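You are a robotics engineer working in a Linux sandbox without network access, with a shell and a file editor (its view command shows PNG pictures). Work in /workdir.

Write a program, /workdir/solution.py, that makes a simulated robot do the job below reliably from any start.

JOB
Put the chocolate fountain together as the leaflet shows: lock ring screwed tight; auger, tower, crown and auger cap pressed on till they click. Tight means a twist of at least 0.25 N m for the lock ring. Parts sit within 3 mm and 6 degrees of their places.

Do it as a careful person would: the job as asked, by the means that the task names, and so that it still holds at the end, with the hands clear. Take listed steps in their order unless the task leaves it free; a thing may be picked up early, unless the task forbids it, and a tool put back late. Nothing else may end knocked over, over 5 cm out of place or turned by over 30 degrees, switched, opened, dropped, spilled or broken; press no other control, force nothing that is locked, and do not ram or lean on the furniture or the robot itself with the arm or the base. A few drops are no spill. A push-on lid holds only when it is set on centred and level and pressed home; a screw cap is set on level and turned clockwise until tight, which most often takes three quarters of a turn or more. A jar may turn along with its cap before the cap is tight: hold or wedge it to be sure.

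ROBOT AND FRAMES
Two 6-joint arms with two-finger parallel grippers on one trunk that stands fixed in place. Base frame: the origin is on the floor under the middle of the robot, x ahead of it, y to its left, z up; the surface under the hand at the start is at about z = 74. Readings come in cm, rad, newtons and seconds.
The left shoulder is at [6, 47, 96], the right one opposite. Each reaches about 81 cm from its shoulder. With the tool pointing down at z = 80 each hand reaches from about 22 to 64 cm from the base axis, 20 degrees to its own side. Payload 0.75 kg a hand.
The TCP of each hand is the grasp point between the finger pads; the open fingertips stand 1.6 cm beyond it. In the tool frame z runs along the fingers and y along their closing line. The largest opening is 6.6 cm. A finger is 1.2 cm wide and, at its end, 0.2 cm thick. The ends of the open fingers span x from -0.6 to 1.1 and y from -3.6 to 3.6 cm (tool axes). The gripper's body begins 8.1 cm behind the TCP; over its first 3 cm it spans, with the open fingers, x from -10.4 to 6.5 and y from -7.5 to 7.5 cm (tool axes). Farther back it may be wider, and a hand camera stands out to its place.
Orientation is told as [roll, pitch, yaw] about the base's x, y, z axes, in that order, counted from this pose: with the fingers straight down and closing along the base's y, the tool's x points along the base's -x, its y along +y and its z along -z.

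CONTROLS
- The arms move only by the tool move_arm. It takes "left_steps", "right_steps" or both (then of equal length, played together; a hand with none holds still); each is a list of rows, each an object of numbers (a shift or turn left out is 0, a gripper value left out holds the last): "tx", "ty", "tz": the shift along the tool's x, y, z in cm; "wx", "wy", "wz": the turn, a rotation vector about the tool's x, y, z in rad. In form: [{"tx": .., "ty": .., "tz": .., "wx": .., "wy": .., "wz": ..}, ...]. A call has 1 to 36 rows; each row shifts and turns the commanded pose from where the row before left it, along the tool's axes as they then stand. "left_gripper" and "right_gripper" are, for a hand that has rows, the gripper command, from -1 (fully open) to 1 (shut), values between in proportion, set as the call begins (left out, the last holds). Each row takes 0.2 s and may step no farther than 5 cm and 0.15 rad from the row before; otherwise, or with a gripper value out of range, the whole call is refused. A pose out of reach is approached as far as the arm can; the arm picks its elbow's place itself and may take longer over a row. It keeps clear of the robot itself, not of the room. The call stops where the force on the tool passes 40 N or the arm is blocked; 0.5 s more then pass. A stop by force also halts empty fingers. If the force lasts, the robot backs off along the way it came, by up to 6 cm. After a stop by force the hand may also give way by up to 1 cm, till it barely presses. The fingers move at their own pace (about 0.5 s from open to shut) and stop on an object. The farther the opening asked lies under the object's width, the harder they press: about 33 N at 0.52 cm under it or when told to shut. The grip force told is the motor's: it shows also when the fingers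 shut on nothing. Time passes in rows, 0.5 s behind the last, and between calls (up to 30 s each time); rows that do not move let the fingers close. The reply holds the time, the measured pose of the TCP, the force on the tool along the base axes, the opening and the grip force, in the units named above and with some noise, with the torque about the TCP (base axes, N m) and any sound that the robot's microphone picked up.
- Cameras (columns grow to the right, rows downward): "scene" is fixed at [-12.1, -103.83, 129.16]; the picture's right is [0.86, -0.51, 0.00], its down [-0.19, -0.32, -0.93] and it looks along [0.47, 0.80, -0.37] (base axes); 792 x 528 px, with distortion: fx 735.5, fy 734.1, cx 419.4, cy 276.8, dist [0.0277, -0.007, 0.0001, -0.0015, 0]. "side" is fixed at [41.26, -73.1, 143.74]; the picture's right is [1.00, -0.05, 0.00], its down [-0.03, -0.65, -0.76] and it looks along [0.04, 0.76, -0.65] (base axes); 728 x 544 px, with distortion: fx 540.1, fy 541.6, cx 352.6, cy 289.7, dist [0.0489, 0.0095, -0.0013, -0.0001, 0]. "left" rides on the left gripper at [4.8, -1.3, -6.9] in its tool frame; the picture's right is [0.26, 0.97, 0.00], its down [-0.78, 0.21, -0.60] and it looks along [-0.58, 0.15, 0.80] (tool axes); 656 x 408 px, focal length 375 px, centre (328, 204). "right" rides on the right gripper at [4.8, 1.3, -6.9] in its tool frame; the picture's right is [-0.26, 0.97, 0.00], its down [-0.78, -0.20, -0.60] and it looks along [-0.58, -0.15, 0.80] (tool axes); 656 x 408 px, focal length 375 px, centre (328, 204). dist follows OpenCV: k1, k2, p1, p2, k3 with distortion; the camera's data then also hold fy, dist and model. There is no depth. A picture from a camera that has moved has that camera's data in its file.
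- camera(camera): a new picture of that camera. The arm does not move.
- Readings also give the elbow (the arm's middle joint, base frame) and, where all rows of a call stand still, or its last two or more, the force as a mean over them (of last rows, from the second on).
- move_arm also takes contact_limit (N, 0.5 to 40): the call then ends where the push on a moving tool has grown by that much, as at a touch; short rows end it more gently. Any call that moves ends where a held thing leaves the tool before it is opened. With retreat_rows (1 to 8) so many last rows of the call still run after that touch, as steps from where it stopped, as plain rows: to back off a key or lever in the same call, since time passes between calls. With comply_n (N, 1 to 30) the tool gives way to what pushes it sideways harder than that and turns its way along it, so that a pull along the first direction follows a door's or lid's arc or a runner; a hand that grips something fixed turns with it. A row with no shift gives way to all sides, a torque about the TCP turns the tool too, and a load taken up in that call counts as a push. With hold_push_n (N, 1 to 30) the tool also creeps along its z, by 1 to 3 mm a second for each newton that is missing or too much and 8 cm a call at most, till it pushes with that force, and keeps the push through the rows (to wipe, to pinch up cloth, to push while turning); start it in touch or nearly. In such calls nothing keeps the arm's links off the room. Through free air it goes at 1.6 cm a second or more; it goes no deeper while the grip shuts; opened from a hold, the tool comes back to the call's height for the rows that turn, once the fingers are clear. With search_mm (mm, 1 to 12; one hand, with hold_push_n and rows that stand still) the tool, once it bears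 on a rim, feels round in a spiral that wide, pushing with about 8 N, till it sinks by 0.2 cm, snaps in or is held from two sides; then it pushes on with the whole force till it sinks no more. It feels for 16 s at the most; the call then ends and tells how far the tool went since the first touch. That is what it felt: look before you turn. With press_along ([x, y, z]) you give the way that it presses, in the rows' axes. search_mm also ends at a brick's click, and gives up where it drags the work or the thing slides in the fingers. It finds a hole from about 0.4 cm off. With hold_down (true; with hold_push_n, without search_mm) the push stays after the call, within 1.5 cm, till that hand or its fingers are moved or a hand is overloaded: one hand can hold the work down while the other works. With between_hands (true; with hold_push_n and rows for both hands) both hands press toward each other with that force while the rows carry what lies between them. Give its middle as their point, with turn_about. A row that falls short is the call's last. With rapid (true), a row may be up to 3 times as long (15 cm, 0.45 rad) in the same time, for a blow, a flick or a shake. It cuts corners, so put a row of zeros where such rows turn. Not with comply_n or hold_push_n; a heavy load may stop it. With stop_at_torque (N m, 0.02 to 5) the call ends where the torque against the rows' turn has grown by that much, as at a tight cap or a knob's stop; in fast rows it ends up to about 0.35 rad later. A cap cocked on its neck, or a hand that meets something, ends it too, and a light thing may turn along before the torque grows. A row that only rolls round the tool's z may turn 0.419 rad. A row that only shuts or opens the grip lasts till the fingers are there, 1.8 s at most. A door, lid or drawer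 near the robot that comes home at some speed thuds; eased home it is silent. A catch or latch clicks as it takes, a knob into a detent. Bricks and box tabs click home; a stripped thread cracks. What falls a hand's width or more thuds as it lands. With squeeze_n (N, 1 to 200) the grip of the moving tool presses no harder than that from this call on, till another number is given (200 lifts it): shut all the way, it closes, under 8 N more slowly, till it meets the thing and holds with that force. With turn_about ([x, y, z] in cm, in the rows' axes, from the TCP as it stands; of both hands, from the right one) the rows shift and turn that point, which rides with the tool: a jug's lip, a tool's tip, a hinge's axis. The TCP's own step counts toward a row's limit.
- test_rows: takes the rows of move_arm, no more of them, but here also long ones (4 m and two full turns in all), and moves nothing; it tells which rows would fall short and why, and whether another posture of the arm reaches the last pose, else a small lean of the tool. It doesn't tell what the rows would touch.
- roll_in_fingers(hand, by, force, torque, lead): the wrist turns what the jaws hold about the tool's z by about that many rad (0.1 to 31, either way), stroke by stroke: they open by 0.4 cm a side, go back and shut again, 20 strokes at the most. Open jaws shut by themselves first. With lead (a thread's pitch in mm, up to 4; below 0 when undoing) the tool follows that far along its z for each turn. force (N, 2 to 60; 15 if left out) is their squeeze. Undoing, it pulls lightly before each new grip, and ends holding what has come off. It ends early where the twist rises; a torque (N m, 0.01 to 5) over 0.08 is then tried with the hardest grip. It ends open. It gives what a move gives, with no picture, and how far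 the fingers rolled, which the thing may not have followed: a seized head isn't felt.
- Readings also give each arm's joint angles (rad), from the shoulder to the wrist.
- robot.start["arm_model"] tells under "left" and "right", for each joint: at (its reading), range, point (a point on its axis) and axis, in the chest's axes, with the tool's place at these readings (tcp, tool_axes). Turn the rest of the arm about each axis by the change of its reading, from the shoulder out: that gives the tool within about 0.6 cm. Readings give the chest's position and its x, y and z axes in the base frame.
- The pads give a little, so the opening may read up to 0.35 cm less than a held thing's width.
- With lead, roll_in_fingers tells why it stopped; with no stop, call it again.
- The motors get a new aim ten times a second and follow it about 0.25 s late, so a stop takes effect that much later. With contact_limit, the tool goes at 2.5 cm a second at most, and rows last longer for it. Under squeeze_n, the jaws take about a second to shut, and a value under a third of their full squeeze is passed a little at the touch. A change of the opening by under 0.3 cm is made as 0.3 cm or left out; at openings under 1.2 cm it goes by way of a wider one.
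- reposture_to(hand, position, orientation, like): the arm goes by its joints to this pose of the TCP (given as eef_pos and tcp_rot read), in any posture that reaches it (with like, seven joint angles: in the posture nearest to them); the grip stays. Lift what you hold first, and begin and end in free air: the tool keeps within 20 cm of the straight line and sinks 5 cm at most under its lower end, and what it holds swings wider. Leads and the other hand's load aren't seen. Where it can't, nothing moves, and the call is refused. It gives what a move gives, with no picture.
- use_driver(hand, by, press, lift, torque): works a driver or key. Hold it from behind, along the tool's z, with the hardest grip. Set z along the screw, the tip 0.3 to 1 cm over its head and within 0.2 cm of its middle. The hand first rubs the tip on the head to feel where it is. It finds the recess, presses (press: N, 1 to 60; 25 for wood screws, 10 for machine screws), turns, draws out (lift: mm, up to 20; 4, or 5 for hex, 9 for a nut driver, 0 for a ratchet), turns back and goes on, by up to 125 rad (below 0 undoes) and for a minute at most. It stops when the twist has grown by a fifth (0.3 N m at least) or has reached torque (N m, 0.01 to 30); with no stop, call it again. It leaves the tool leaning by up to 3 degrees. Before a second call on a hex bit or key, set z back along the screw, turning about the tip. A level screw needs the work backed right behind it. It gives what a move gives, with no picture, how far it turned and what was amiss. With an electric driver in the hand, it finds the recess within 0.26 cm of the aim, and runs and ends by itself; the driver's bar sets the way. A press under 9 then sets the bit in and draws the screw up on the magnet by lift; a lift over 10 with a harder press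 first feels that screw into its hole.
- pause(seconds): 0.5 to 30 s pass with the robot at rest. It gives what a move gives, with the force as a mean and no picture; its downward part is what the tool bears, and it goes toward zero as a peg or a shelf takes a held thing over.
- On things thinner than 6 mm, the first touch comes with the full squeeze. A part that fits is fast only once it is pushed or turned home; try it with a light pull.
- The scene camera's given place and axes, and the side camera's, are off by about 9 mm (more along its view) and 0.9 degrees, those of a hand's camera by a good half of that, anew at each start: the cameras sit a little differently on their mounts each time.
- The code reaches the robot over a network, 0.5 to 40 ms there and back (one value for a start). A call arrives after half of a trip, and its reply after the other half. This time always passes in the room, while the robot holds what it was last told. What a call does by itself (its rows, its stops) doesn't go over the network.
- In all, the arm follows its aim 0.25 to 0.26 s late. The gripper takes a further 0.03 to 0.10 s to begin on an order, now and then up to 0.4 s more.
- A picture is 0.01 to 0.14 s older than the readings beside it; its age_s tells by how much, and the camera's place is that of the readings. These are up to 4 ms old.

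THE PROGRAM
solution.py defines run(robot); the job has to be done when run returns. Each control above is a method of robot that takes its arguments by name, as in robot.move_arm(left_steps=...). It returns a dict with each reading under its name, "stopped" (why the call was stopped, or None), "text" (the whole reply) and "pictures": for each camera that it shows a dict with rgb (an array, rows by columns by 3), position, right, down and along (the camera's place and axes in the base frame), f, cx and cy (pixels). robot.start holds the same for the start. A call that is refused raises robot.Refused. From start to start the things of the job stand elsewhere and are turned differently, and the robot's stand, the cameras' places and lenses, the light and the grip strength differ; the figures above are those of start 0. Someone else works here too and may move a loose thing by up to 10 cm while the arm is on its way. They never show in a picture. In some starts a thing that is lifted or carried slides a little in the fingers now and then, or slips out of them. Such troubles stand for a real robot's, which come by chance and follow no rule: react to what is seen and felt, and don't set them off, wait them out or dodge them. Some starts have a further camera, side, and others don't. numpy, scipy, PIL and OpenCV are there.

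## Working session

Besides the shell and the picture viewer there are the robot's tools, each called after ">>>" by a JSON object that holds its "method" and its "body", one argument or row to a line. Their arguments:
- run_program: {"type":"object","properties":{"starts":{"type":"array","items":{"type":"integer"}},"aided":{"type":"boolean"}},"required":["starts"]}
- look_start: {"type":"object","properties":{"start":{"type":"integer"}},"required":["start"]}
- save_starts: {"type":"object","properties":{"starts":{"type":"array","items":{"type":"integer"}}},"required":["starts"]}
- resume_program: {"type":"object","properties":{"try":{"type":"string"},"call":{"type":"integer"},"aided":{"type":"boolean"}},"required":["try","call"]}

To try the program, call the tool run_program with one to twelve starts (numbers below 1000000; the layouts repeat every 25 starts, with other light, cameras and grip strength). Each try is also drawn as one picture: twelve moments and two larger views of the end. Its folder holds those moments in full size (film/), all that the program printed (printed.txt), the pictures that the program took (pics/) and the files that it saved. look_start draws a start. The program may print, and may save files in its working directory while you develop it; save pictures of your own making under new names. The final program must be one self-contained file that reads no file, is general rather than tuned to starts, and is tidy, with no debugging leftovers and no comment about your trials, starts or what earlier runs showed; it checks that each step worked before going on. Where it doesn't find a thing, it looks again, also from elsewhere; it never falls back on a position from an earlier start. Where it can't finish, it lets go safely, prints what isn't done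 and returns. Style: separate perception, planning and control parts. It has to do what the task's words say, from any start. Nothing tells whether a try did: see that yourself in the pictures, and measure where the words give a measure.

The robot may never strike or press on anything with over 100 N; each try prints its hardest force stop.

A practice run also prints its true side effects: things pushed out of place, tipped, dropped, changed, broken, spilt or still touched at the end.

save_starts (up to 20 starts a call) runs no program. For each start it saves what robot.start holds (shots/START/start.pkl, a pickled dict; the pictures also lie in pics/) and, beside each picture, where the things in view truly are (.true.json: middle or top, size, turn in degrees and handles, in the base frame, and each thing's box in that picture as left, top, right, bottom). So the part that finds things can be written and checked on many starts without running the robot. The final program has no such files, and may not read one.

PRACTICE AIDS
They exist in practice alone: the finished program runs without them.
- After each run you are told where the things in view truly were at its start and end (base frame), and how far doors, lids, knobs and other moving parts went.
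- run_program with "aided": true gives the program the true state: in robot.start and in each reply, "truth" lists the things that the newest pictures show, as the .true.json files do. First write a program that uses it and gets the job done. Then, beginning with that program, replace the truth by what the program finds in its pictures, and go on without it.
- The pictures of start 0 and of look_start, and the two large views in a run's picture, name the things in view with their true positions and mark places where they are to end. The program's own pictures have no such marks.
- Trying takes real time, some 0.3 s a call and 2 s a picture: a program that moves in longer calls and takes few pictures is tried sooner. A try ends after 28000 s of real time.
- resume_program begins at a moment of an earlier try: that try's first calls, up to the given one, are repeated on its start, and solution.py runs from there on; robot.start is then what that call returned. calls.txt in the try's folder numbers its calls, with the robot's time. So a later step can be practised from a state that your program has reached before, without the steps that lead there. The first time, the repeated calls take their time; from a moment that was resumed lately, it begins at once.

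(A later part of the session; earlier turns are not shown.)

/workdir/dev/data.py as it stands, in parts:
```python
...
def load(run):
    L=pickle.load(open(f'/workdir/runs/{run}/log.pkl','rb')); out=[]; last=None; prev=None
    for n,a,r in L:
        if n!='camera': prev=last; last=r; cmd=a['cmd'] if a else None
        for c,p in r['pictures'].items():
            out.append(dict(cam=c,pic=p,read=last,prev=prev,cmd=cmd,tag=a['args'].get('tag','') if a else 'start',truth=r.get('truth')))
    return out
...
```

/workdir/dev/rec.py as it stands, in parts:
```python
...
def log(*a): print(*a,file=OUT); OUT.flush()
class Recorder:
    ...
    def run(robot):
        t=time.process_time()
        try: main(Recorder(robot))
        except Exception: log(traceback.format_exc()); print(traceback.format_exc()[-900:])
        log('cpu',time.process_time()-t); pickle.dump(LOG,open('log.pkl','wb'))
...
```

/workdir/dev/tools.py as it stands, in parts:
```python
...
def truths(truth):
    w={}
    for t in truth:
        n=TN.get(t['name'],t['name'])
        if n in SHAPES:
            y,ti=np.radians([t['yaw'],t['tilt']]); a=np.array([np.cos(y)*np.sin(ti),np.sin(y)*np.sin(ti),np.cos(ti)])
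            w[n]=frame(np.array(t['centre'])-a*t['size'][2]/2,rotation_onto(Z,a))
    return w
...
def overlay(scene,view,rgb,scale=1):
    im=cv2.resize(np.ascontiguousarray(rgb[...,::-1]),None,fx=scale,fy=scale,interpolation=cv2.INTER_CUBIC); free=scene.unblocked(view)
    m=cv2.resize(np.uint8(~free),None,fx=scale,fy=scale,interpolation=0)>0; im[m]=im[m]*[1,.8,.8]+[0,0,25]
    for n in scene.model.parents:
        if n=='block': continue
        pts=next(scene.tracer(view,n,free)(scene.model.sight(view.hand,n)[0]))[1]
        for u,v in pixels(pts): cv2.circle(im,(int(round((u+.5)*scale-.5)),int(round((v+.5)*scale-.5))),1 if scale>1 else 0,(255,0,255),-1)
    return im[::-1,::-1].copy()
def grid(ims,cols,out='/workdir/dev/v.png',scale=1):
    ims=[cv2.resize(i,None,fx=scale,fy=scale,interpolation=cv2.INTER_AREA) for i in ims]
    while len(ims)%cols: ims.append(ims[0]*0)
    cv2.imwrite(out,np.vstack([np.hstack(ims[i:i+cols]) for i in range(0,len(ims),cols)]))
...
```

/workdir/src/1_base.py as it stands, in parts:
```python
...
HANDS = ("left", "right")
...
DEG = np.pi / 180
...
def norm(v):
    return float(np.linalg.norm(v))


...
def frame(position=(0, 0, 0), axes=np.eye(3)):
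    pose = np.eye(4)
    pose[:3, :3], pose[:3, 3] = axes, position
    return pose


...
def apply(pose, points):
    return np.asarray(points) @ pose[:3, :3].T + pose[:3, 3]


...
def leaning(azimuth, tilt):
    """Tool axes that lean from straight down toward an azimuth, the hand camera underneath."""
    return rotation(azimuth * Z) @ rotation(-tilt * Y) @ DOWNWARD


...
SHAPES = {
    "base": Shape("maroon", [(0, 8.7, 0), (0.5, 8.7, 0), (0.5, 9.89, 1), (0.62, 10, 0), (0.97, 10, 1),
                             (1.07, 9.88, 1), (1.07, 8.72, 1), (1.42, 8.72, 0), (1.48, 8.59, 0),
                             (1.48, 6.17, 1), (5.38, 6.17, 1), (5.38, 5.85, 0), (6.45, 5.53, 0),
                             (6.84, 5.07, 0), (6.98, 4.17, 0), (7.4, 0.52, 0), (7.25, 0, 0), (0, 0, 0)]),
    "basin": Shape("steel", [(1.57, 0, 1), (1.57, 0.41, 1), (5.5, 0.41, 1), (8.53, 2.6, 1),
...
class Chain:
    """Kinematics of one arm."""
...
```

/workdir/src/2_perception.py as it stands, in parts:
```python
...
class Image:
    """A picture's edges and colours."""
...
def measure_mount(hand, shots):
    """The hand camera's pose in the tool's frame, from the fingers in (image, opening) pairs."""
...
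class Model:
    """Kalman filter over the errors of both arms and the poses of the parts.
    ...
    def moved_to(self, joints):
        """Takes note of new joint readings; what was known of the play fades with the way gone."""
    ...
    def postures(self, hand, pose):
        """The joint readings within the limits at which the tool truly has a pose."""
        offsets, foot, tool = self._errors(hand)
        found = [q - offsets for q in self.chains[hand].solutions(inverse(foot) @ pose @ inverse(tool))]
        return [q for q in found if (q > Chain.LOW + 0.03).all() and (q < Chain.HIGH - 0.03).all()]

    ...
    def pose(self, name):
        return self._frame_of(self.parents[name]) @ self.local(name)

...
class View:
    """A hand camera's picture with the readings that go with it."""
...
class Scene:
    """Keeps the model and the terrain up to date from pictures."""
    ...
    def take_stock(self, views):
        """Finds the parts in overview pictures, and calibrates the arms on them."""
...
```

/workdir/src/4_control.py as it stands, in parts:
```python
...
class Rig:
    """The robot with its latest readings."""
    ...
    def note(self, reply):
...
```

```bash
cd /workdir; sed -n 420,602p src/2_perception.py; cat src/4_control.py
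```

```text
                near = keep & (np.linalg.norm(rays @ skew(apply(place, other.middle)), axis=1) < other.size)
                if near.any():
                    back = inverse(place)
                    keep[near] = ~other.hides(apply(back, inside[near]), back[:3, 3], 0.05)
            yield view.image, inside[keep], tangents[keep] @ pose[:3, :3].T
        return trace

    def disturbance(self, name):
        """How a part may have moved unnoticed, in its parent's frame."""
        parent, local = self.model.parents[name], self.model.local(name)
        if parent in HANDS:
            return self.about_grip(local, spread_of((0.4, 0.05, 0.4), (0.03, 0.12, 0.03)))
        if parent == "base":
            return spread_of((0.1, 0.1, 0.4), 0.04)
        return spread_of((0.4, 0.4, 0.01), (0.01, 0.01, 0.06) if abs(local[2, 2]) < 0.5 else
                         0.03 if name == "auger" else 0.002)

    @staticmethod
    def about_grip(local, spread):
        """A spread of shifts and turns about the fingertips, as one about the held part's origin."""
        lever = np.eye(6)
        lever[:3, 3:] = -skew(local[:3, 3] - Z)
        return lever @ spread @ lever.T

    def coloured(self, view, name, pose, free):
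        """The shares of a part's unblocked pixels that are not table, and that have its colour."""
        uv = pixels(apply(pose, SHAPES[name].inside))
        uv = uv[lookup(free, uv)]
        if len(uv) < 4:
            return 1.0, 1.0
        colours = view.image.colours
        return 1 - lookup(colours["table"], uv).mean(), lookup(colours[SHAPES[name].colour], uv).mean()

    def track(self, view, name, free):
        """Fits a part where it is expected. Tells whether it is there, or None if it is out of sight."""
        model = self.model
        pose, slopes = model.sight(view.hand, name)
        own, disturbance = slopes[:, model.slots[name]], self.disturbance(name)
        spread = slopes @ model.covariance @ slopes.T
        trace = self.tracer(view, name, free)
        if len(next(trace(pose))[1]) < 24:
            return None
        fits = [fit_edges(trace, pose, spread + share * own @ disturbance @ own.T) for share in (0.02, 1)]
        fits = [fit for fit in fits if fit and fit.count >= 24]
        if not fits:
            return None
        fit = fits[-1] if fits[-1].quality > fits[0].quality + 0.08 else fits[0]
        self.report(view, name, fit)
        if fit.quality < self.GOOD or self.coloured(view, name, fit.pose, free)[0] < 0.5:
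            return False
        model.absorb(view.hand, name, fit, disturbance)
        return True

    def report(self, view, name, fit):
        pass

    def candidates(self, view, name, free, toppled):
        """The resting poses at which a part would best fill a patch of its colour on bare table."""
        shape, colours, model = SHAPES[name], view.image.colours, self.model
        camera = model.camera(view.hand)
        into_camera = inverse(camera)
        step = 0.4 if shape.size < 3.2 else 0.6
        spots = np.mgrid[24:85:step, -62:64:step, 0:1].reshape(3, -1).T
        spots = spots[np.linalg.norm(spots[:, :2] - camera[:2, 3], axis=1) < 1.5 * (camera[2, 3] - TABLE) + 5]
        known = np.zeros(PICTURE, np.uint8)
        for other in model.parents.keys() - self.doubtful - {name}:
            rim = apply(into_camera @ model.pose(other), SHAPES[other].hull)
            if rim[:, 2].min() > 1:
                cv2.fillConvexPoly(known, cv2.convexHull(np.round(pixels(rim)).astype(np.int32)), 1)
        free = free & (known == 0)
        tinted = cv2.dilate(np.uint8(colours[shape.colour] & free), np.ones((7, 7), np.uint8)) > 0
        moves, directions = np.float32(spots @ camera[:3, :3]), np.float32(circles([(1, 0)], 16)[:, :2])
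        found = []
        for rest in resting_poses(name, toppled):
            inside, hull = (np.float32(apply(into_camera @ rest, points)) for points in (shape.inside, shape.hull))
            likely = np.flatnonzero(lookup(tinted, pixels(inside[::27] + moves[:, None])).any(1))
            few = pixels(inside[::7] + moves[likely, None])
            likely = likely[(lookup(tinted, few).mean(1) > 0.3) & (lookup(colours["table"], few).mean(1) < 0.55)]
            rim = np.float32(pixels(hull + moves[likely, None]))
            rim = np.take_along_axis(rim, (rim @ directions.T).argmax(1)[..., None], 1) + 4 * directions
            seen = lookup(free, rim)
            bare = (seen & lookup(colours["table"], rim)).sum(1) / (seen.sum(1) + 0.3 * (~seen).sum(1))
            likely, bare = likely[bare > 0.5], bare[bare > 0.5]
            uv = pixels(inside + moves[likely, None])
            seen = lookup(free, uv)
            filled = (seen & ~lookup(colours["table"], uv)).sum(1) / (seen.sum(1) + 0.2 * (~seen).sum(1))
            score = filled * bare * (lookup(colours[shape.colour], uv).sum(1) > 0.25 * seen.sum(1))
            found += [(score[i], shifted(rest, spots[likely[i]])) for i in np.argsort(-score)[:60] if score[i] > 0.4]
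        best = []
        for score, pose in sorted(found, key=lambda item: -item[0]):
            if len(best) < 6 and all(np.abs(apply(pose, shape.hull[:1] * Z) - apply(other, shape.hull[:1] * Z)).max() > 1.5
                                     or pose[:3, 2] @ other[:3, 2] < 0.9 for _, other in best):
                best.append((score, pose))
        return best

    def spot(self, view, name, free, toppled=False):
        """A part's best fit anywhere on the table in a picture: (merit, resting pose, fit) or None."""
        camera, standing_auger = self.model.camera(view.hand), name == "auger" and not toppled
        turn = np.kron(np.eye(2), camera[:3, :3].T)
        found = []
        for score, pose in self.candidates(view, "block" if standing_auger else name, free, toppled):
            pose = shifted(pose, Z * 0.5 * standing_auger)
            spread = spread_of(0.6, (0.03, 0.03, 0.1 if abs(pose[2, 2]) < 0.5 else 0.03))
            trace = self.tracer(view, name, free)
            fit = fit_edges(trace, inverse(camera) @ pose, turn @ spread @ turn.T)
            if fit and fit.count >= 22:
                whole = len(SHAPES[name].contour(inverse(fit.pose)[:3, 3], spacing_for(name, fit.pose))[0])
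                lenient = 0.25 * (name == "auger")
                if fit.quality + lenient > 0.65 and fit.count > 0.4 * whole:
                    found.append(((fit.quality + lenient) * score * min(1.0, 1.5 * fit.count / whole), pose, fit))
        return max(found, key=lambda item: item[0], default=None)

    def adopt(self, view, name, pose, fit):
        """Enters a spotted part into the model."""
        spread = (spread_of((5, 5, 0.3), (0.02, 0.02, 0.3)) if abs(pose[2, 2]) < 0.5 else
                  spread_of((5, 5, 0.02), 0.012 if name == "auger" else 0.001))
        self.model.place(name, None, pose, spread)
        self.model.absorb(view.hand, name, fit, np.zeros((6, 6)))
        self.doubtful.discard(name)
        self.move_block_along(name)

    def move_block_along(self, name):
        model = self.model
        if name == "auger" and model.parents[name] is None and model.pose(name)[2, 2] > 0.9:
            model.place("block", None, frame([*model.pose(name)[:2, 3], TABLE]), np.zeros((6, 6)))

    def study(self, view, names=None):
        """Updates the model from a picture. Tells for the parts in sight whether they are there."""
        model = self.model
        model.moved_to(view.joints)
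        free, verdicts = self.unblocked(view), {}
        for name in SHAPES:
            if name in model.parents and name != "block" and (names is None or name in names):
                verdict = self.track(view, name, free)
                if verdict is not None:
                    verdicts[name] = verdict
                if verdict:
                    self.doubtful.discard(name)
                    self.move_block_along(name)
        return verdicts

    def search(self, views, name, toppled=False):
        """Looks for a part in all of some pictures, and enters its best sighting into the model."""
        sightings = []
        for view in views:
            self.model.moved_to(view.joints)
            found = self.spot(view, name, self.unblocked(view), toppled)
            if found:
                sightings.append((*found, view))
        if not sightings:
            return False
        merit, pose, fit, view = max(sightings, key=lambda item: item[0])
        self.model.moved_to(view.joints)
        self.report(view, name + " spotted %.2f" % merit, fit)
        self.adopt(view, name, pose, fit)
        return True

    def take_stock(self, views):
        """Finds the parts in overview pictures, and calibrates the arms on them."""
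        model = self.model
        for name in SHAPES:
            if name not in model.parents and name != "block" and self.search(views, name):
                for view in views:
                    self.study(view, [name])
        for hand in HANDS:
            model.reset(hand, np.diag(model.ARM ** 2))
        for name in model.parents:
            lying = abs(model.pose(name)[2, 2]) < 0.5
            model.reset(name, spread_of((2, 2, 0.3), 0.05) if lying else
                        spread_of((2, 2, 0.01), 0.012 if name == "auger" else 0.001))
        votes = [self.study(view) for view in views]
        for name in model.parents.keys() - {"block"}:
            if sum(vote.get(name) is True for vote in votes) <= sum(vote.get(name) is False for vote in votes) / 2:
                self.doubtful.add(name)
        for view in views:
            self.carve(view)
        for name in model.parents:
            self.terrain.clear_around(apply(model.pose(name), SHAPES[name].inside))

    def carve(self, view):
        self.model.moved_to(view.joints)
        self.terrain.carve(self.model.camera(view.hand), view.image.colours["table"] & self.unblocked(view))


# ======================================================================================
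# Control
# ======================================================================================

class Rig:
    """The robot with its latest readings."""

    def __init__(self, robot):
        self.robot = robot
        self.chains = {hand: Chain(hand, robot.start) for hand in HANDS}
        self.scene = Scene(self.chains)
        self.model = self.scene.model
        self.note(robot.start)
        self.arms = {hand: Arm(self, hand) for hand in HANDS}

    def note(self, reply):
        self.reply = reply
        self.poses = {hand: frame(reply[hand + "_eef_pos"],
                                  Rotation.from_euler("xyz", reply[hand + "_tcp_rot"]).as_matrix() @ DOWNWARD)
                      for hand in HANDS}
        self.joints = {hand: self.chains[hand].refined(np.delete(reply[hand + "_joint angles"], 2), self.poses[hand])
                       for hand in HANDS}
        self.widths = {hand: reply[hand + "_width"] for hand in HANDS}
        self.model.moved_to(self.joints)
        return reply

    def view(self, hand):
        picture = self.robot.camera(camera=hand)["pictures"][hand]
        return View(hand, Image(picture["rgb"]), self.joints, self.widths)


class Arm:
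    """One soft arm. A joint moves only once its aim leads it by enough to overcome its friction."""

    STIFFNESS = np.array([70.0, 230.0, 220.0, 10.0, 100.0, 8.0])
    FRICTION = np.array([0.3, 0.8, 0.4, 0.25, 0.25, 0.45]) * DEG

    def __init__(self, rig, hand):
        self.rig, self.hand, self.chain, self.model = rig, hand, rig.chains[hand], rig.model
        self.aim = rig.poses[hand]
        self.bias, self.band = np.zeros(6), self.FRICTION.copy()

    @property
    def q(self):
        return self.rig.joints[self.hand]

    @property
    def width(self):
        return self.rig.widths[self.hand]

    @property
    def pose(self):
        return self.model.arm(self.hand, self.q)[0]

    @property
    def force(self):
        return np.array(self.rig.reply[self.hand + "_contact_force"])

    def send(self, aims, rest=0, **options):
        """Moves the aim through joint angles. Tells whether the arm went through with it."""
        rows = []
        for pose in (self.chain.forward(aim)[0] for aim in aims):
            change = difference(pose, self.aim)
            count = int(max(norm(change[:3]) / 4.5, norm(change[3:]) / 0.14)) + 1
            for _ in range(count):
                row = np.r_[change[:3] @ self.aim[:3, :3], change[3:] @ self.aim[:3, :3]] / count
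                rows.append(dict(zip(("tx", "ty", "tz", "wx", "wy", "wz"), row.tolist())))
                self.aim = nudged(self.aim, change / count)
        rows += [{}] * rest
        for first in range(0, len(rows), 36):
            reply = self.rig.note(self.rig.robot.move_arm(**{self.hand + "_steps": rows[first:first + 36]}, **options))
            if reply["stopped"] or "as far as the arm can" in reply["text"]:
                self.aim = self.rig.poses[self.hand]
                return False
        return True

    def grip(self, opening, squeeze=200):
        """Sets the fingers to an opening; at 0 they shut on what is there."""
        order = float(np.clip(1 - 2 * opening / OPENING, -1, 1))
        self.send([], rest=4 if opening == 0 else 2, squeeze_n=squeeze, **{self.hand + "_gripper": order})

    def swing(self, q):
        """Goes by the joints through free air."""
        pose = self.chain.forward(q)[0]
        angles = Rotation.from_matrix(pose[:3, :3] @ DOWNWARD).as_euler("xyz")
        reply = self.rig.note(self.rig.robot.reposture_to(hand=self.hand, position=pose[:3, 3].tolist(),
                                                          orientation=angles.tolist(), like=np.insert(q, 2, 0).tolist()))
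        self.aim = self.rig.poses[self.hand] if reply["stopped"] else pose
        return not reply["stopped"]

    def follow(self, path, learn=True, **options):
        """Moves through joint angles, leading each joint that has to move by its friction."""
        start, last, aims = self.q, self.q, []
        for q in path:
            heading = np.sign(q - last) * (abs(q - last) > 1e-6)
            aims.append(q + self.bias + heading * self.band)
            last = q
        done = self.send(aims, **options)
        if done and learn:
            miss = path[-1] - self.q
            moved = abs(self.q - start) > 0.03 * DEG
            miss = np.clip(miss + np.where(moved, 0, 0.15 * heading * self.band), -self.band, self.band) * abs(heading)
            self.bias = np.clip(self.bias + 0.5 * miss, -2 * self.FRICTION, 2 * self.FRICTION)
            self.band = np.clip(self.band + 0.25 * miss * heading, 0.5 * self.FRICTION, 1.6 * self.FRICTION)
        return done

    def line(self, pose, pace):
        """Joint angles that take the tool straight to a true pose, in steps of a pace."""
        start, path = self.pose, [self.q]
        change = difference(pose, start)
        count = int(max(norm(change[:3]), 25 * norm(change[3:])) / pace) + 1
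        for k in range(1, count + 1):
            options = self.model.postures(self.hand, nudged(start, change * k / count))
            if not options:
                raise Setback("a straight move leaves the arm's reach")
            path.append(min(options, key=lambda q: norm(q - path[-1])))
        return path[1:]

    def slide(self, pose, pace=1.2, **options):
        path = self.line(pose, pace)
        still = abs(path[-1] - self.q) < 0.04 * DEG
        return self.follow([np.where(still, self.q, q) for q in path], **options)

    def settle(self, pose, point, across, along, turn=0.8 * DEG, tries=10):
        """Brings a point of the tool to where a pose has it, moving as few joints as will do."""
        tolerance = np.array([across, across, along])
        for _ in range(tries):
            here = self.pose
            shift, twist = apply(pose, point) - apply(here, point), difference(pose, here)[3:]
            if max(norm(shift[:2]) / across, abs(shift[2]) / along, norm(twist) / turn) < 1:
                return True
            jacobian = self.chain.jacobian(self.q, apply(here, point))
            if norm(shift) > 1 or norm(twist) > turn:
                step = self.line(pose, 1e3)[-1] - self.q
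                step[3:] *= abs(step[3:]) > 0.25 * turn
            else:
                step = np.zeros(6)
            shift = (shift - jacobian[:3, 3:] @ step[3:]) / tolerance
            choices = []
            for used in itertools.product((0, 1), repeat=3):
                levers = jacobian[:3, :3] * used / tolerance[:, None]
                moves = np.linalg.lstsq(levers, shift, rcond=None)[0] * used
                choices.append((norm(levers @ moves - shift) ** 2 + 0.25 * sum(used), moves))
            step[:3] = min(choices, key=lambda choice: choice[0])[1]
            if not self.follow([self.q + step]):
                return False
        return False

    def push(self, force, point=np.zeros(3), about=None, rows=4):
        """Bears on what the tool touches with a force (N, base axes) at a point of the tool."""
        q = self.q if about is None else about
        torque = self.chain.jacobian(q, apply(self.pose, point))[:3].T @ force / 100
        lead = torque / self.STIFFNESS
        aim = q + self.bias + lead + self.band * np.tanh(2 * lead / self.band)
        last = self.chain.refined(self.q, self.aim)
        return self.send([last + (aim - last) * (k + 1) / rows for k in range(rows)], rest=2)

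    def relax(self):
        """Takes the aim back to where the arm is, so that it bears on nothing."""
        last = self.chain.refined(self.q, self.aim)
        return self.send([last + (self.q + self.bias - last) * (k + 1) / 3 for k in range(3)])
```

```bash
cd /workdir/dev; cat build.py rec.py x1.py tools.py; cat ../runs/008_start0/log.txt | head -20
```

```text
import glob,sys
def build(extra=()):
    s=''.join(open(f).read() for f in sorted(glob.glob('/workdir/src/*.py')))
    return s+''.join('\n\n'+open(f).read() for f in extra)
if __name__=='__main__':
    open('/workdir/solution.py','w').write(build(sys.argv[1:]))
import pickle,time,traceback
np.set_printoptions(linewidth=220,suppress=True,precision=2)
LOG=[]; OUT=open('log.txt','w')
def log(*a): print(*a,file=OUT); OUT.flush()
class Recorder:
    def __init__(s,robot): s.robot=robot; s.start=robot.start; s.Refused=robot.Refused; s.n=0; LOG.append(('start',{},s.strip(robot.start)))
    def strip(s,r): return {k:({c:{a:b for a,b in p.items() if a!='rgb'} for c,p in v.items()} if k=='pictures' else v) for k,v in r.items()}
    def __getattr__(s,name):
        f=getattr(s.robot,name)
        def g(**kw):
            try: r=f(**kw)
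            except s.Refused as e: LOG.append((name,kw,str(e))); log('REFUSED',name,e); raise
            s.n+=1; LOG.append((name,kw,s.strip(r)))
            if name=='camera': log(f'#{s.n} camera',kw['camera'])
            else:
                h=kw.get('hand') or ('left' if 'left_steps' in kw else 'right')
                extra=[l for l in r['text'].split('\n') if not l.startswith(('t:','left_','right_','chest','left joints','right joints'))]
                log(f"#{s.n} t={r['t']} {name[:4]} {h[0]} n={len(kw.get(h+'_steps',[]))}",r[h+'_eef_pos'],'F',r[h+'_contact_force'],'w',r[h+'_width'],r[h+'_finger_force'],*extra)
            return r
        return g
def recorded(main):
    def run(robot):
        t=time.process_time()
        try: main(Recorder(robot))
        except Exception: log(traceback.format_exc()); print(traceback.format_exc()[-900:])
        log('cpu',time.process_time()-t); pickle.dump(LOG,open('log.pkl','wb'))
    return run
Scene.report=lambda s,v,n,f: log(f'     {n}: q={f.quality:.2f} n={f.count}')
OVERVIEWS = {"left": [(36, 46, -5, -25), (53, 46, 10, -8), (50, 25, -20, -5), (34, 24, -15, -27), (37, 7, -45, -10), (28, 40, -30, -15)],
             "right": [(34, -36, -5, -25), (53, -38, -5, -8), (50, -22, 15, -5), (34, -17, 15, -25), (38, -4, 50, -5), (28, -40, 30, -15)]}
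def main(robot):
    rig=Rig(robot); views=[]
    def at(h,x,y,a,t): return min(rig.model.postures(h,frame([x,y,106],leaning(a*DEG,t*DEG))),key=lambda q:-q[4])
    for h in HANDS: rig.arms[h].swing(at(h,*OVERVIEWS[h][-1]))
    for h in HANDS:
        arm=rig.arms[h]
        for v in OVERVIEWS[h]:
            q=at(h,*v); arm.swing(q); log('lag',np.degrees(q-arm.q)); views.append(rig.view(h))
run=recorded(main)
import sys; sys.path.insert(0,'/workdir/dev')
from build import build
exec(compile(build(),'/workdir/dev/_sol.py','exec')); open('/workdir/dev/_sol.py','w').write(build())
import pickle,time
np.set_printoptions(linewidth=200,suppress=True,precision=2)
TN={'fountain base':'base','fountain basin':'basin','fountain tower':'tower','fountain crown':'crown','auger block':'block'}
def truths(truth):
    w={}
    for t in truth:
        n=TN.get(t['name'],t['name'])
        if n in SHAPES:
            y,ti=np.radians([t['yaw'],t['tilt']]); a=np.array([np.cos(y)*np.sin(ti),np.sin(y)*np.sin(ti),np.cos(ti)])
            w[n]=frame(np.array(t['centre'])-a*t['size'][2]/2,rotation_onto(Z,a))
    return w
def rpose(r,h): return frame(r[h+'_eef_pos'],Rotation.from_euler('xyz',r[h+'_tcp_rot']).as_matrix()@DOWNWARD)
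def rq(chains,r): return {h:chains[h].refined(np.delete(r[h+'_joint angles'],2),rpose(r,h)) for h in HANDS}
def overlay(scene,view,rgb,scale=1):
    im=cv2.resize(np.ascontiguousarray(rgb[...,::-1]),None,fx=scale,fy=scale,interpolation=cv2.INTER_CUBIC); free=scene.unblocked(view)
    m=cv2.resize(np.uint8(~free),None,fx=scale,fy=scale,interpolation=0)>0; im[m]=im[m]*[1,.8,.8]+[0,0,25]
    for n in scene.model.parents:
        if n=='block': continue
        pts=next(scene.tracer(view,n,free)(scene.model.sight(view.hand,n)[0]))[1]
        for u,v in pixels(pts): cv2.circle(im,(int(round((u+.5)*scale-.5)),int(round((v+.5)*scale-.5))),1 if scale>1 else 0,(255,0,255),-1)
    return im[::-1,::-1].copy()
def grid(ims,cols,out='/workdir/dev/v.png',scale=1):
    ims=[cv2.resize(i,None,fx=scale,fy=scale,interpolation=cv2.INTER_AREA) for i in ims]
    while len(ims)%cols: ims.append(ims[0]*0)
    cv2.imwrite(out,np.vstack([np.hstack(ims[i:i+cols]) for i in range(0,len(ims),cols)]))
def classes(rgb):
    c=Image(rgb).colours; im=np.zeros_like(rgb)+np.uint8([90,0,90])
    for k,col in(('steel',(200,200,200)),('black',(0,0,0)),('table',(0,160,0)),('maroon',(0,0,120)),('gold',(0,200,255)),('red',(0,0,255))): im[c[k]]=col
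    return im[::-1,::-1].copy()
#1 t=1.4 repo l n=0 [28.16, 39.8, 105.62] F [4.1, -2.9, 1.2] w 6.61 0.0
#2 t=3.0 repo r n=0 [28.23, -39.73, 105.59] F [4.7, 2.4, 1.9] w 6.61 0.1
#3 t=4.1 repo l n=0 [35.77, 45.99, 105.46] F [-5.7, 0.7, -2.8] w 6.61 0.1
lag [-0.08 -0.17 -1.07  0.06  0.35  0.28]
#4 camera left
#5 t=5.8 repo l n=0 [52.79, 45.79, 105.18] F [-10.6, 0.5, -3.6] w 6.61 0.1
lag [-0.29 -0.26 -1.3   0.08  0.13  0.32]
#6 camera left
#7 t=7.1 repo l n=0 [49.77, 24.9, 105.11] F [-10.4, 4.6, -3.7] w 6.61 0.1
lag [-0.08 -0.24 -1.45 -0.38  0.25 -0.32]
#8 camera left
#9 t=8.6 repo l n=0 [34.41, 23.99, 104.86] F [6.9, -4.4, 1.1] w 6.61 0.2
lag [ 0.34 -1.67 -0.11  0.04  0.27  0.41]
#10 camera left
Traceback (most recent call last):
  File "solution.py", line 1118, in run
    try: main(Recorder(robot))
         ~~~~^^^^^^^^^^^^^^^^^
  File "solution.py", line 1134, in main
    q=at(h,*v); arm.swing(q); log('lag',np.degrees(q-arm.q)); views.append(rig.view(h))
```

```bash
cd /workdir/dev; cat > ov2.py <<'EOF'
from tools import *
st=pickle.load(open('/workdir/shots/0/start.pkl','rb'))
chains={h:Chain(h,st) for h in HANDS}; m=Model(chains)
for h,L in {"left": [(36, 46, -5, -25), (53, 46, 10, -8), (50, 25, -20, -5), (34, 24, -15, -27), (37, 7, -45, -10),(36,10,-45,-5),(38,10,-45,0), (28, 40, -30, -15)],
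             "right": [(34, -36, -5, -25), (53, -38, -5, -8), (50, -22, 15, -5), (34, -17, 15, -25), (38, -4, 50, -5),(38,-8,45,0), (28, -40, 30, -15)]}.items():
    for x,y,a,t in L:
        p=frame([x,y,106],leaning(a*DEG,t*DEG)); print(h,(x,y,a,t),[np.degrees(q).round() for q in m.postures(h,p)], norm(p[:3,3]-p[:3,2]*19.97-chains[h].shoulder))
EOF
python ov2.py; grep -h lag ../runs/008_start{1,2,3}/log.txt
```

```text
left (36, 46, -5, -25) [array([  3.,   5.,  88.,  -1., 113.,  -3.])] 47.620069518944746
left (53, 46, 10, -8) [array([  1.,  31.,  45.,   2., 112.,  11.])] 57.970875661598036
left (50, 25, -20, -5) [array([ 26.,  36.,  37.,   1., 112.,   7.])] 59.04531261443364
left (34, 24, -15, -27) [array([ 35.,  17.,  71.,  10., 117.,  22.])] 52.58809914133535
left (37, 7, -45, -10) [] 61.64802074950295
left (36, 10, -45, -5) [array([ 51.,  30.,  47.,   1., 108.,   6.])] 57.70470482198549
left (38, 10, -45, 0) [array([ 49.,  29.,  49.,   0., 103.,   4.])] 57.36254004138938
left (28, 40, -30, -15) [array([ 20., -15., 107.,  -3., 102., -10.])] 40.626729343408684
right (34, -36, -5, -25) [array([ 16.,   4.,  89.,   9., 111.,  22.])] 47.12353047663631
right (53, -38, -5, -8) [array([ 10.,  34.,  40.,   2., 114.,  16.])] 58.65481977440826
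right (50, -22, 15, -5) [array([ 29.,  43.,  23.,   1., 118.,  15.])] 60.23835140887198
right (34, -17, 15, -25) [array([ 42.,  26.,  56.,  13., 119.,  31.])] 55.97323781048426
right (38, -4, 50, -5) [] 62.90336299256492
right (38, -8, 45, 0) [array([ 51.,  34.,  40.,   0., 106.,   6.])] 58.68544112469463
right (28, -40, 30, -15) [array([ 20., -15., 107.,  -3., 102., -10.])] 40.63144729724993
lag [-0.2  -0.11 -1.17  0.13  0.27  0.55]
lag [-0.31 -0.53 -1.    0.04 -0.13  0.35]
lag [-0.14 -0.68 -0.61 -0.2  -0.23 -0.21]
lag [ 0.39 -1.72  0.03  0.03  0.18  0.38]
    q=at(h,*v); arm.swing(q); log('lag',np.degrees(q-arm.q)); views.append(rig.view(h))
lag [-0.22 -0.01 -1.36  0.12  0.59  0.43]
lag [-0.34 -0.02 -1.81  0.18  0.38  0.26]
lag [-0.21 -0.4  -1.22 -0.1   0.26 -0.51]
lag [ 0.32 -1.53 -0.08  0.15  0.49  0.25]
    q=at(h,*v); arm.swing(q); log('lag',np.degrees(q-arm.q)); views.append(rig.view(h))
lag [-0.21 -0.25 -0.98  0.18  0.11  0.31]
lag [-0.24 -0.31 -1.26  0.07  0.14  0.32]
lag [-0.12 -0.22 -1.46 -0.33  0.29 -0.4 ]
lag [ 0.34 -1.59  0.07  0.07  0.36  0.32]
    q=at(h,*v); arm.swing(q); log('lag',np.degrees(q-arm.q)); views.append(rig.view(h))
```

```bash
cd /workdir/dev; sed -i 's/(37, 7, -45, -10)/(38, 10, -45, 0)/; s/(38, -4, 50, -5)/(38, -8, 45, 0)/' x1.py; python build.py rec.py x1.py
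```

```text
(no output)
```

>>> {"method": "run_program", "body": {
  "starts": [0,1,2,3]
}}

```text
start 0: the program ran to its end; ended at 21 s after 26 calls; force stops 0; side effects: none; picture: runs/009_start0/film.png
truly, at the start (base frame, cm): fountain base middle [46.5, 5.0, 79.0], turned -90.0 degrees; fountain basin middle [39.7, 26.5, 76.0], turned -85.0 degrees; sealing ring middle [65.2, 22.1, 74.4], turned 129.0 degrees; large tier middle [36.8, -15.9, 75.8], turned 98.0 degrees; medium tier middle [52.9, -12.1, 75.5], turned -83.0 degrees; small tier middle [33.9, -33.1, 75.3], turned -45.0 degrees; lock ring middle [47.6, 48.0, 74.7], turned -170.0 degrees; auger middle [61.3, 36.9, 82.8], turned 74.0 degrees; fountain tower middle [46.5, -34.2, 76.2], turned -166.0 degrees; fountain crown middle [65.4, -32.5, 75.3], turned -178.0 degrees; auger cap middle [53.7, 20.4, 74.9], turned 37.0 degrees; auger block middle [61.3, 36.9, 74.9], turned -106.0 degrees
truly, at the end (base frame, cm): fountain base middle [46.5, 5.0, 79.0], turned -90.0 degrees; fountain basin middle [39.7, 26.5, 76.0], turned -85.0 degrees; sealing ring middle [65.2, 22.1, 74.4], turned 129.0 degrees; large tier middle [36.8, -15.9, 75.8], turned 98.0 degrees; medium tier middle [52.9, -12.1, 75.5], turned -83.0 degrees; small tier middle [33.9, -33.1, 75.3], turned -45.0 degrees; lock ring middle [47.6, 48.0, 74.7], turned -170.0 degrees; auger middle [61.3, 36.9, 82.8], turned 74.0 degrees; fountain tower middle [46.5, -34.2, 76.2], turned -166.0 degrees; fountain crown middle [65.4, -32.5, 75.3], turned -178.0 degrees; auger cap middle [53.7, 20.4, 74.9], turned 37.0 degrees; basket slat middle [43.5, -45.7, 76.4], turned 0.0 degrees; basket slat middle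 [43.5, -48.9, 76.4], turned 0.0 degrees; basket slat middle [43.5, -52.1, 76.4], turned 0.0 degrees; slat block middle [43.5, -50.5, 74.9], turned -90.0 degrees; basket slat middle [43.5, -55.3, 76.4], turned 0.0 degrees

start 1: the program ran to its end; ended at 21 s after 26 calls; force stops 0; side effects: none; picture: runs/009_start1/film.png
truly, at the start (base frame, cm): fountain base middle [34.7, 3.9, 79.0], turned -29.0 degrees; fountain basin middle [36.3, 26.0, 76.0], turned 172.0 degrees; sealing ring middle [62.3, 9.8, 74.4], turned 117.0 degrees; large tier middle [33.8, -17.9, 75.8], turned 97.0 degrees; medium tier middle [58.3, -13.4, 75.5], turned 66.0 degrees; small tier middle [39.9, -36.0, 75.3], turned 72.0 degrees; lock ring middle [72.8, 30.7, 74.7], turned 33.0 degrees; auger middle [51.5, 33.3, 82.8], turned 93.0 degrees; fountain tower middle [49.5, -22.1, 76.2], turned 157.0 degrees; fountain crown middle [51.6, 1.3, 75.3], turned -87.0 degrees; auger cap middle [59.9, 42.9, 74.9], turned -64.0 degrees; auger block middle [51.5, 33.3, 74.9], turned -87.0 degrees
truly, at the end (base frame, cm): fountain base middle [34.7, 3.9, 79.0], turned -29.0 degrees; fountain basin middle [36.3, 26.0, 76.0], turned 172.0 degrees; sealing ring middle [62.3, 9.8, 74.4], turned 117.0 degrees; large tier middle [33.8, -17.9, 75.8], turned 97.0 degrees; medium tier middle [58.3, -13.4, 75.5], turned 66.0 degrees; small tier middle [39.9, -36.0, 75.3], turned 72.0 degrees; lock ring middle [72.8, 30.7, 74.7], turned 33.0 degrees; auger middle [51.5, 33.3, 82.8], turned 93.0 degrees; fountain tower middle [49.5, -22.1, 76.2], turned 157.0 degrees; fountain crown middle [51.6, 1.3, 75.3], turned -87.0 degrees; auger cap middle [59.9, 42.9, 74.9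], turned -64.0 degrees; basket slat middle [43.5, -45.7, 76.4], turned 0.0 degrees; basket slat middle [43.5, -48.9, 76.4], turned 0.0 degrees; basket slat middle [43.5, -52.1, 76.4], turned 0.0 degrees; slat block middle [43.5, -50.5, 74.9], turned -90.0 degrees; basket slat middle [43.5, -55.3, 76.4], turned 0.0 degrees

start 2: the program ran to its end; ended at 20 s after 26 calls; force stops 0; side effects: none; picture: runs/009_start2/film.png
truly, at the start (base frame, cm): fountain base middle [50.9, 5.9, 79.0], turned -73.0 degrees; fountain basin middle [35.6, 42.9, 76.0], turned 106.0 degrees; sealing ring middle [61.5, 29.4, 74.4], turned 16.0 degrees; large tier middle [32.0, -18.6, 75.8], turned -5.0 degrees; medium tier middle [49.9, -22.0, 75.5], turned 55.0 degrees; small tier middle [33.7, -32.8, 75.3], turned -150.0 degrees; lock ring middle [51.9, 30.4, 74.7], turned 143.0 degrees; auger middle [51.2, 41.9, 82.8], turned 85.0 degrees; fountain tower middle [64.9, -39.4, 76.2], turned 144.0 degrees; fountain crown middle [34.0, 5.7, 75.3], turned 24.0 degrees; auger cap middle [48.4, 20.0, 74.9], turned 36.0 degrees; auger block middle [51.2, 41.9, 74.9], turned -95.0 degrees
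truly, at the end (base frame, cm): fountain base middle [50.9, 5.9, 79.0], turned -73.0 degrees; fountain basin middle [35.6, 42.9, 76.0], turned 106.0 degrees; sealing ring middle [61.5, 29.4, 74.4], turned 16.0 degrees; large tier middle [32.0, -18.6, 75.8], turned -5.0 degrees; medium tier middle [49.9, -22.0, 75.5], turned 55.0 degrees; small tier middle [33.7, -32.8, 75.3], turned -150.0 degrees; lock ring middle [51.9, 30.4, 74.7], turned 143.0 degrees; auger middle [51.2, 41.9, 82.8], turned 85.0 degrees; fountain tower middle [64.9, -39.4, 76.2], turned 144.0 degrees; fountain crown middle [34.0, 5.7, 75.3], turned 24.0 degrees; auger cap middle [48.4, 20.0, 74.9], turned 36.0 degrees; basket slat middle [43.5, -45.7, 76.4], turned 0.0 degrees; basket slat middle [43.5, -48.9, 76.4], turned 0.0 degrees; basket slat middle [43.5, -52.1, 76.4], turned 0.0 degrees; slat block middle [43.5, -50.5, 74.9], turned -90.0 degrees; basket slat middle [43.5, -55.3, 76.4], turned 0.0 degrees

start 3: the program ran to its end; ended at 21 s after 26 calls; force stops 0; side effects: none; picture: runs/009_start3/film.png
truly, at the start (base frame, cm): fountain base middle [46.3, 9.4, 79.0], turned -84.0 degrees; fountain basin middle [38.5, 28.0, 76.0], turned 90.0 degrees; sealing ring middle [59.3, 38.1, 74.4], turned -131.0 degrees; large tier middle [37.8, -15.6, 75.8], turned 70.0 degrees; medium tier middle [55.7, -8.1, 75.5], turned 0.0 degrees; small tier middle [36.9, -30.9, 75.3], turned -16.0 degrees; lock ring middle [59.0, 24.4, 74.7], turned 101.0 degrees; auger middle [39.4, 45.1, 82.8], turned 72.0 degrees; fountain tower middle [50.5, -30.5, 76.2], turned -176.0 degrees; fountain crown middle [72.3, -21.2, 75.3], turned 43.0 degrees; auger cap middle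 [48.1, 50.3, 74.9], turned 69.0 degrees; auger block middle [39.4, 45.1, 74.9], turned -108.0 degrees
truly, at the end (base frame, cm): fountain base middle [46.3, 9.4, 79.0], turned -84.0 degrees; fountain basin middle [38.5, 28.0, 76.0], turned 90.0 degrees; sealing ring middle [59.3, 38.1, 74.4], turned -131.0 degrees; large tier middle [37.8, -15.6, 75.8], turned 70.0 degrees; medium tier middle [55.7, -8.1, 75.5], turned 0.0 degrees; small tier middle [36.9, -30.9, 75.3], turned -16.0 degrees; lock ring middle [59.0, 24.4, 74.7], turned 101.0 degrees; auger middle [39.4, 45.1, 82.8], turned 72.0 degrees; fountain tower middle [50.5, -30.5, 76.2], turned -176.0 degrees; fountain crown middle [72.3, -21.2, 75.3], turned 43.0 degrees; auger cap middle [48.1, 50.3, 74.9], turned 69.0 degrees; auger block middle [39.4, 45.1, 74.9], turned -108.0 degrees; basket slat middle [43.5, -45.7, 76.4], turned 0.0 degrees; basket slat middle [43.5, -48.9, 76.4], turned 0.0 degrees; basket slat middle [43.5, -52.1, 76.4], turned 0.0 degrees; slat block middle [43.5, -50.5, 74.9], turned -90.0 degrees
```

```bash
cd /workdir/dev; ls ../runs/009_start0 ../runs/009_start0/pics | head -60; cat >> tools.py <<'EOF'
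import glob,json,os
def load(run):
    L=pickle.load(open(f'/workdir/runs/{run}/log.pkl','rb')); out=[]; n=0
    for name,kw,r in L:
        if isinstance(r,str): out.append((name,kw,r)); continue
        for c,p in r.get('pictures',{}).items():
            f=f'/workdir/runs/{run}/pics/{n:03d}_{c}.png'
            if os.path.exists(f) and c in HANDS: p['file']=f
        out.append((name,kw,r)); n+=1
    return out
def rgb_of(p): return cv2.imread(p['file'])[...,::-1].copy()
class Replay:
    """serves the recorded replies in order"""
    class Refused(Exception): pass
    class End(BaseException): pass
    def __init__(s,run,until=10**9):
        s.L=load(run); s.i=0; s.until=until; s.start=s.fill(s.L[0][2])
    def fill(s,r):
        r=dict(r); r['pictures']={c:dict(p,rgb=rgb_of(p)) if 'file' in p else p for c,p in r.get('pictures',{}).items()}; return r
    def __getattr__(s,name):
        def g(**kw):
            s.i+=1
            if s.i>=len(s.L) or s.i>s.until: raise s.End()
            n,k,r=s.L[s.i]
            if n!=name: print('replay differs at',s.i,n,name); raise s.End()
            if isinstance(r,str): raise s.Refused(r)
            return s.fill(r)
        return g
def true_start(run):
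    k=int(run.split('start')[1])%25; t=[]
    for f in glob.glob(f'/workdir/shots/{k}/**/*.true.json',recursive=True):
        j=json.load(open(f)); t+=j if isinstance(j,list) else j['things']
    return truths(t)
EOF
ls ../shots/0 ../shots/0/pics; head -c 600 ../shots/0/pics/*left.true.json
```

```text
../runs/009_start0:
calls.txt
film
film.png
log.pkl
log.txt
pics
printed.txt
solution.py

../runs/009_start0/pics:
000_left.json
000_left.png
000_right.json
000_right.png
000_scene.json
000_scene.png
000_side.json
000_side.png
004_left.json
004_left.png
007_left.json
007_left.png
009_left.json
009_left.png
011_left.json
011_left.png
013_left.json
013_left.png
016_left.json
016_left.png
018_right.json
018_right.png
020_right.json
020_right.png
022_right.json
022_right.png
025_right.json
025_right.png
027_right.json
027_right.png
029_right.json
029_right.png
../shots/0:
pics
start.pkl

../shots/0/pics:
000_left.json
000_left.png
000_left.true.json
000_right.json
000_right.png
000_right.true.json
000_scene.json
000_scene.png
000_scene.true.json
000_side.json
000_side.png
000_side.true.json
{"time_s": 0.0, "things": [{"name": "fountain base", "centre": [46.5, 5.0, 79.0], "size": [15.0, 15.0, 10.0], "yaw": -90.0, "tilt": 0, "foot_top_z": [74.0, 84.0], "box": [0, 0, 223, 123]}, {"name": "fountain basin", "centre": [39.7, 26.5, 76.0], "size": [17.6, 17.3, 4.0], "yaw": -85.0, "tilt": 0, "foot_top_z": [74.0, 78.0], "box": [295, 0, 531, 167]}, {"name": "sealing ring", "centre": [65.2, 22.1, 74.4], "size": [4.6, 4.6, 0.8], "yaw": 129.0, "tilt": 0, "foot_top_z": [74.0, 74.8], "box": [271, 241, 309, 273]}, {"name": "large tier", "centre": [36.8, -15.9, 75.8], "size": [13.6, 13.3, 3.5], "y
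```

```bash
cd /workdir/dev; python - <<'EOF'
s=open('tools.py').read()
a=s.index('def load(run):'); b=s.index('def rgb_of')
s=s[:a]+'''def load(run):
    L=pickle.load(open(f'/workdir/runs/{run}/log.pkl','rb'))
    files=sorted(glob.glob(f'/workdir/runs/{run}/pics/*.png'),key=lambda f:int(os.path.basename(f).split('_')[0]))
    first=[f for f in files if os.path.basename(f).startswith('000_')]; files=[f for f in files if f not in first]
    for name,kw,r in L:
        if name=='start':
            for c,p in r.get('pictures',{}).items():
                if c in HANDS: p['file']=f'/workdir/runs/{run}/pics/000_{c}.png'
        if name=='camera' and not isinstance(r,str) and files: r['pictures'][kw['camera']]['file']=files.pop(0)
    return L
'''+s[b:]
open('tools.py','w').write(s)
EOF
cat > t4.py <<'EOF'
from tools import *
for run in sys.argv[1:]:
    R=Replay(run); rig=Rig(R); views=[]; rgbs=[]
    for h in HANDS:
        rig.model.mounts[h],qq=measure_mount(h,[(Image(R.start['pictures'][h]['rgb']),rig.widths[h])])
    for n,k,r in R.L[1:]:
        if n=='camera':
            h=k['camera']; rgb=rgb_of(r['pictures'][h]); rgbs.append(rgb); views.append(View(h,Image(rgb),rig.joints,rig.widths))
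        else: rig.note(r)
    Scene.report=lambda s,v,n,f: print('   ',[i for i,w in enumerate(views) if w is v],n,'%.2f'%f.quality,f.count) if 'spot' in n else None
    t=time.time(); rig.scene.take_stock(views); print(run,'time',time.time()-t,'doubt',rig.scene.doubtful)
    T=true_start(run)
    for n in SHAPES:
        if n in rig.model.parents:
            p=rig.model.pose(n); print('  %-13s'%n,apply(p,SHAPES[n].middle)-apply(T[n],SHAPES[n].middle),'%.1f'%np.degrees(np.arccos(p[:3,2]@T[n][:3,2])))
        else: print('  MISSING',n)
    ims=[]
    for v,rgb in zip(views,rgbs): rig.model.moved_to(v.joints); ims.append(overlay(rig.scene,v,rgb))
    grid(ims,3,scale=0.8)
    hh=rig.scene.terrain.heights; cv2.imwrite('v2.png',cv2.resize(cv2.applyColorMap(np.uint8(np.minimum(hh,25)*10),cv2.COLORMAP_JET)[::-1,::-1],None,fx=5,fy=5,interpolation=0))
EOF
python t4.py 009_start0
```

```text
    [10] base spotted 0.88 0.90 186
    [3] basin spotted 0.83 0.93 283
    [9] large tier spotted 0.58 0.75 138
    [9] medium tier spotted 0.74 0.98 112
    [9] small tier spotted 0.65 0.93 108
    [6] tower spotted 0.59 0.79 202
    [4] crown spotted 0.75 0.75 81
    [5] lock ring spotted 0.90 0.97 71
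    [10] sealing ring spotted 0.79 0.79 56
    [4] auger cap spotted 0.88 1.00 23
    [10] auger spotted 0.62 0.76 33
009_start0 time 10.934978485107422 doubt set()
  base          [-0.27 -0.1  -0.01] 0.1
  basin         [-0.16 -0.09 -0.  ] 0.0
  large tier    [-0.34 -0.1  -0.05] 0.0
  medium tier   [-0.32 -0.14  0.05] 0.1
  small tier    [-0.46 -0.11  0.06] 0.0
  tower         [-0.41 -0.19 -0.01] 1.4
  crown         [-0.43 -0.24 -0.  ] 0.0
  lock ring     [-0.11  0.02 -0.  ] 0.0
  sealing ring  [-0.12 -0.17 -0.  ] 0.0
  auger cap     [-0.31 -0.04  0.  ] 0.0
  block         [ 1.83 -0.43  0.  ] 0.0
  auger         [ 1.79 -0.76  0.  ] 0.1
```

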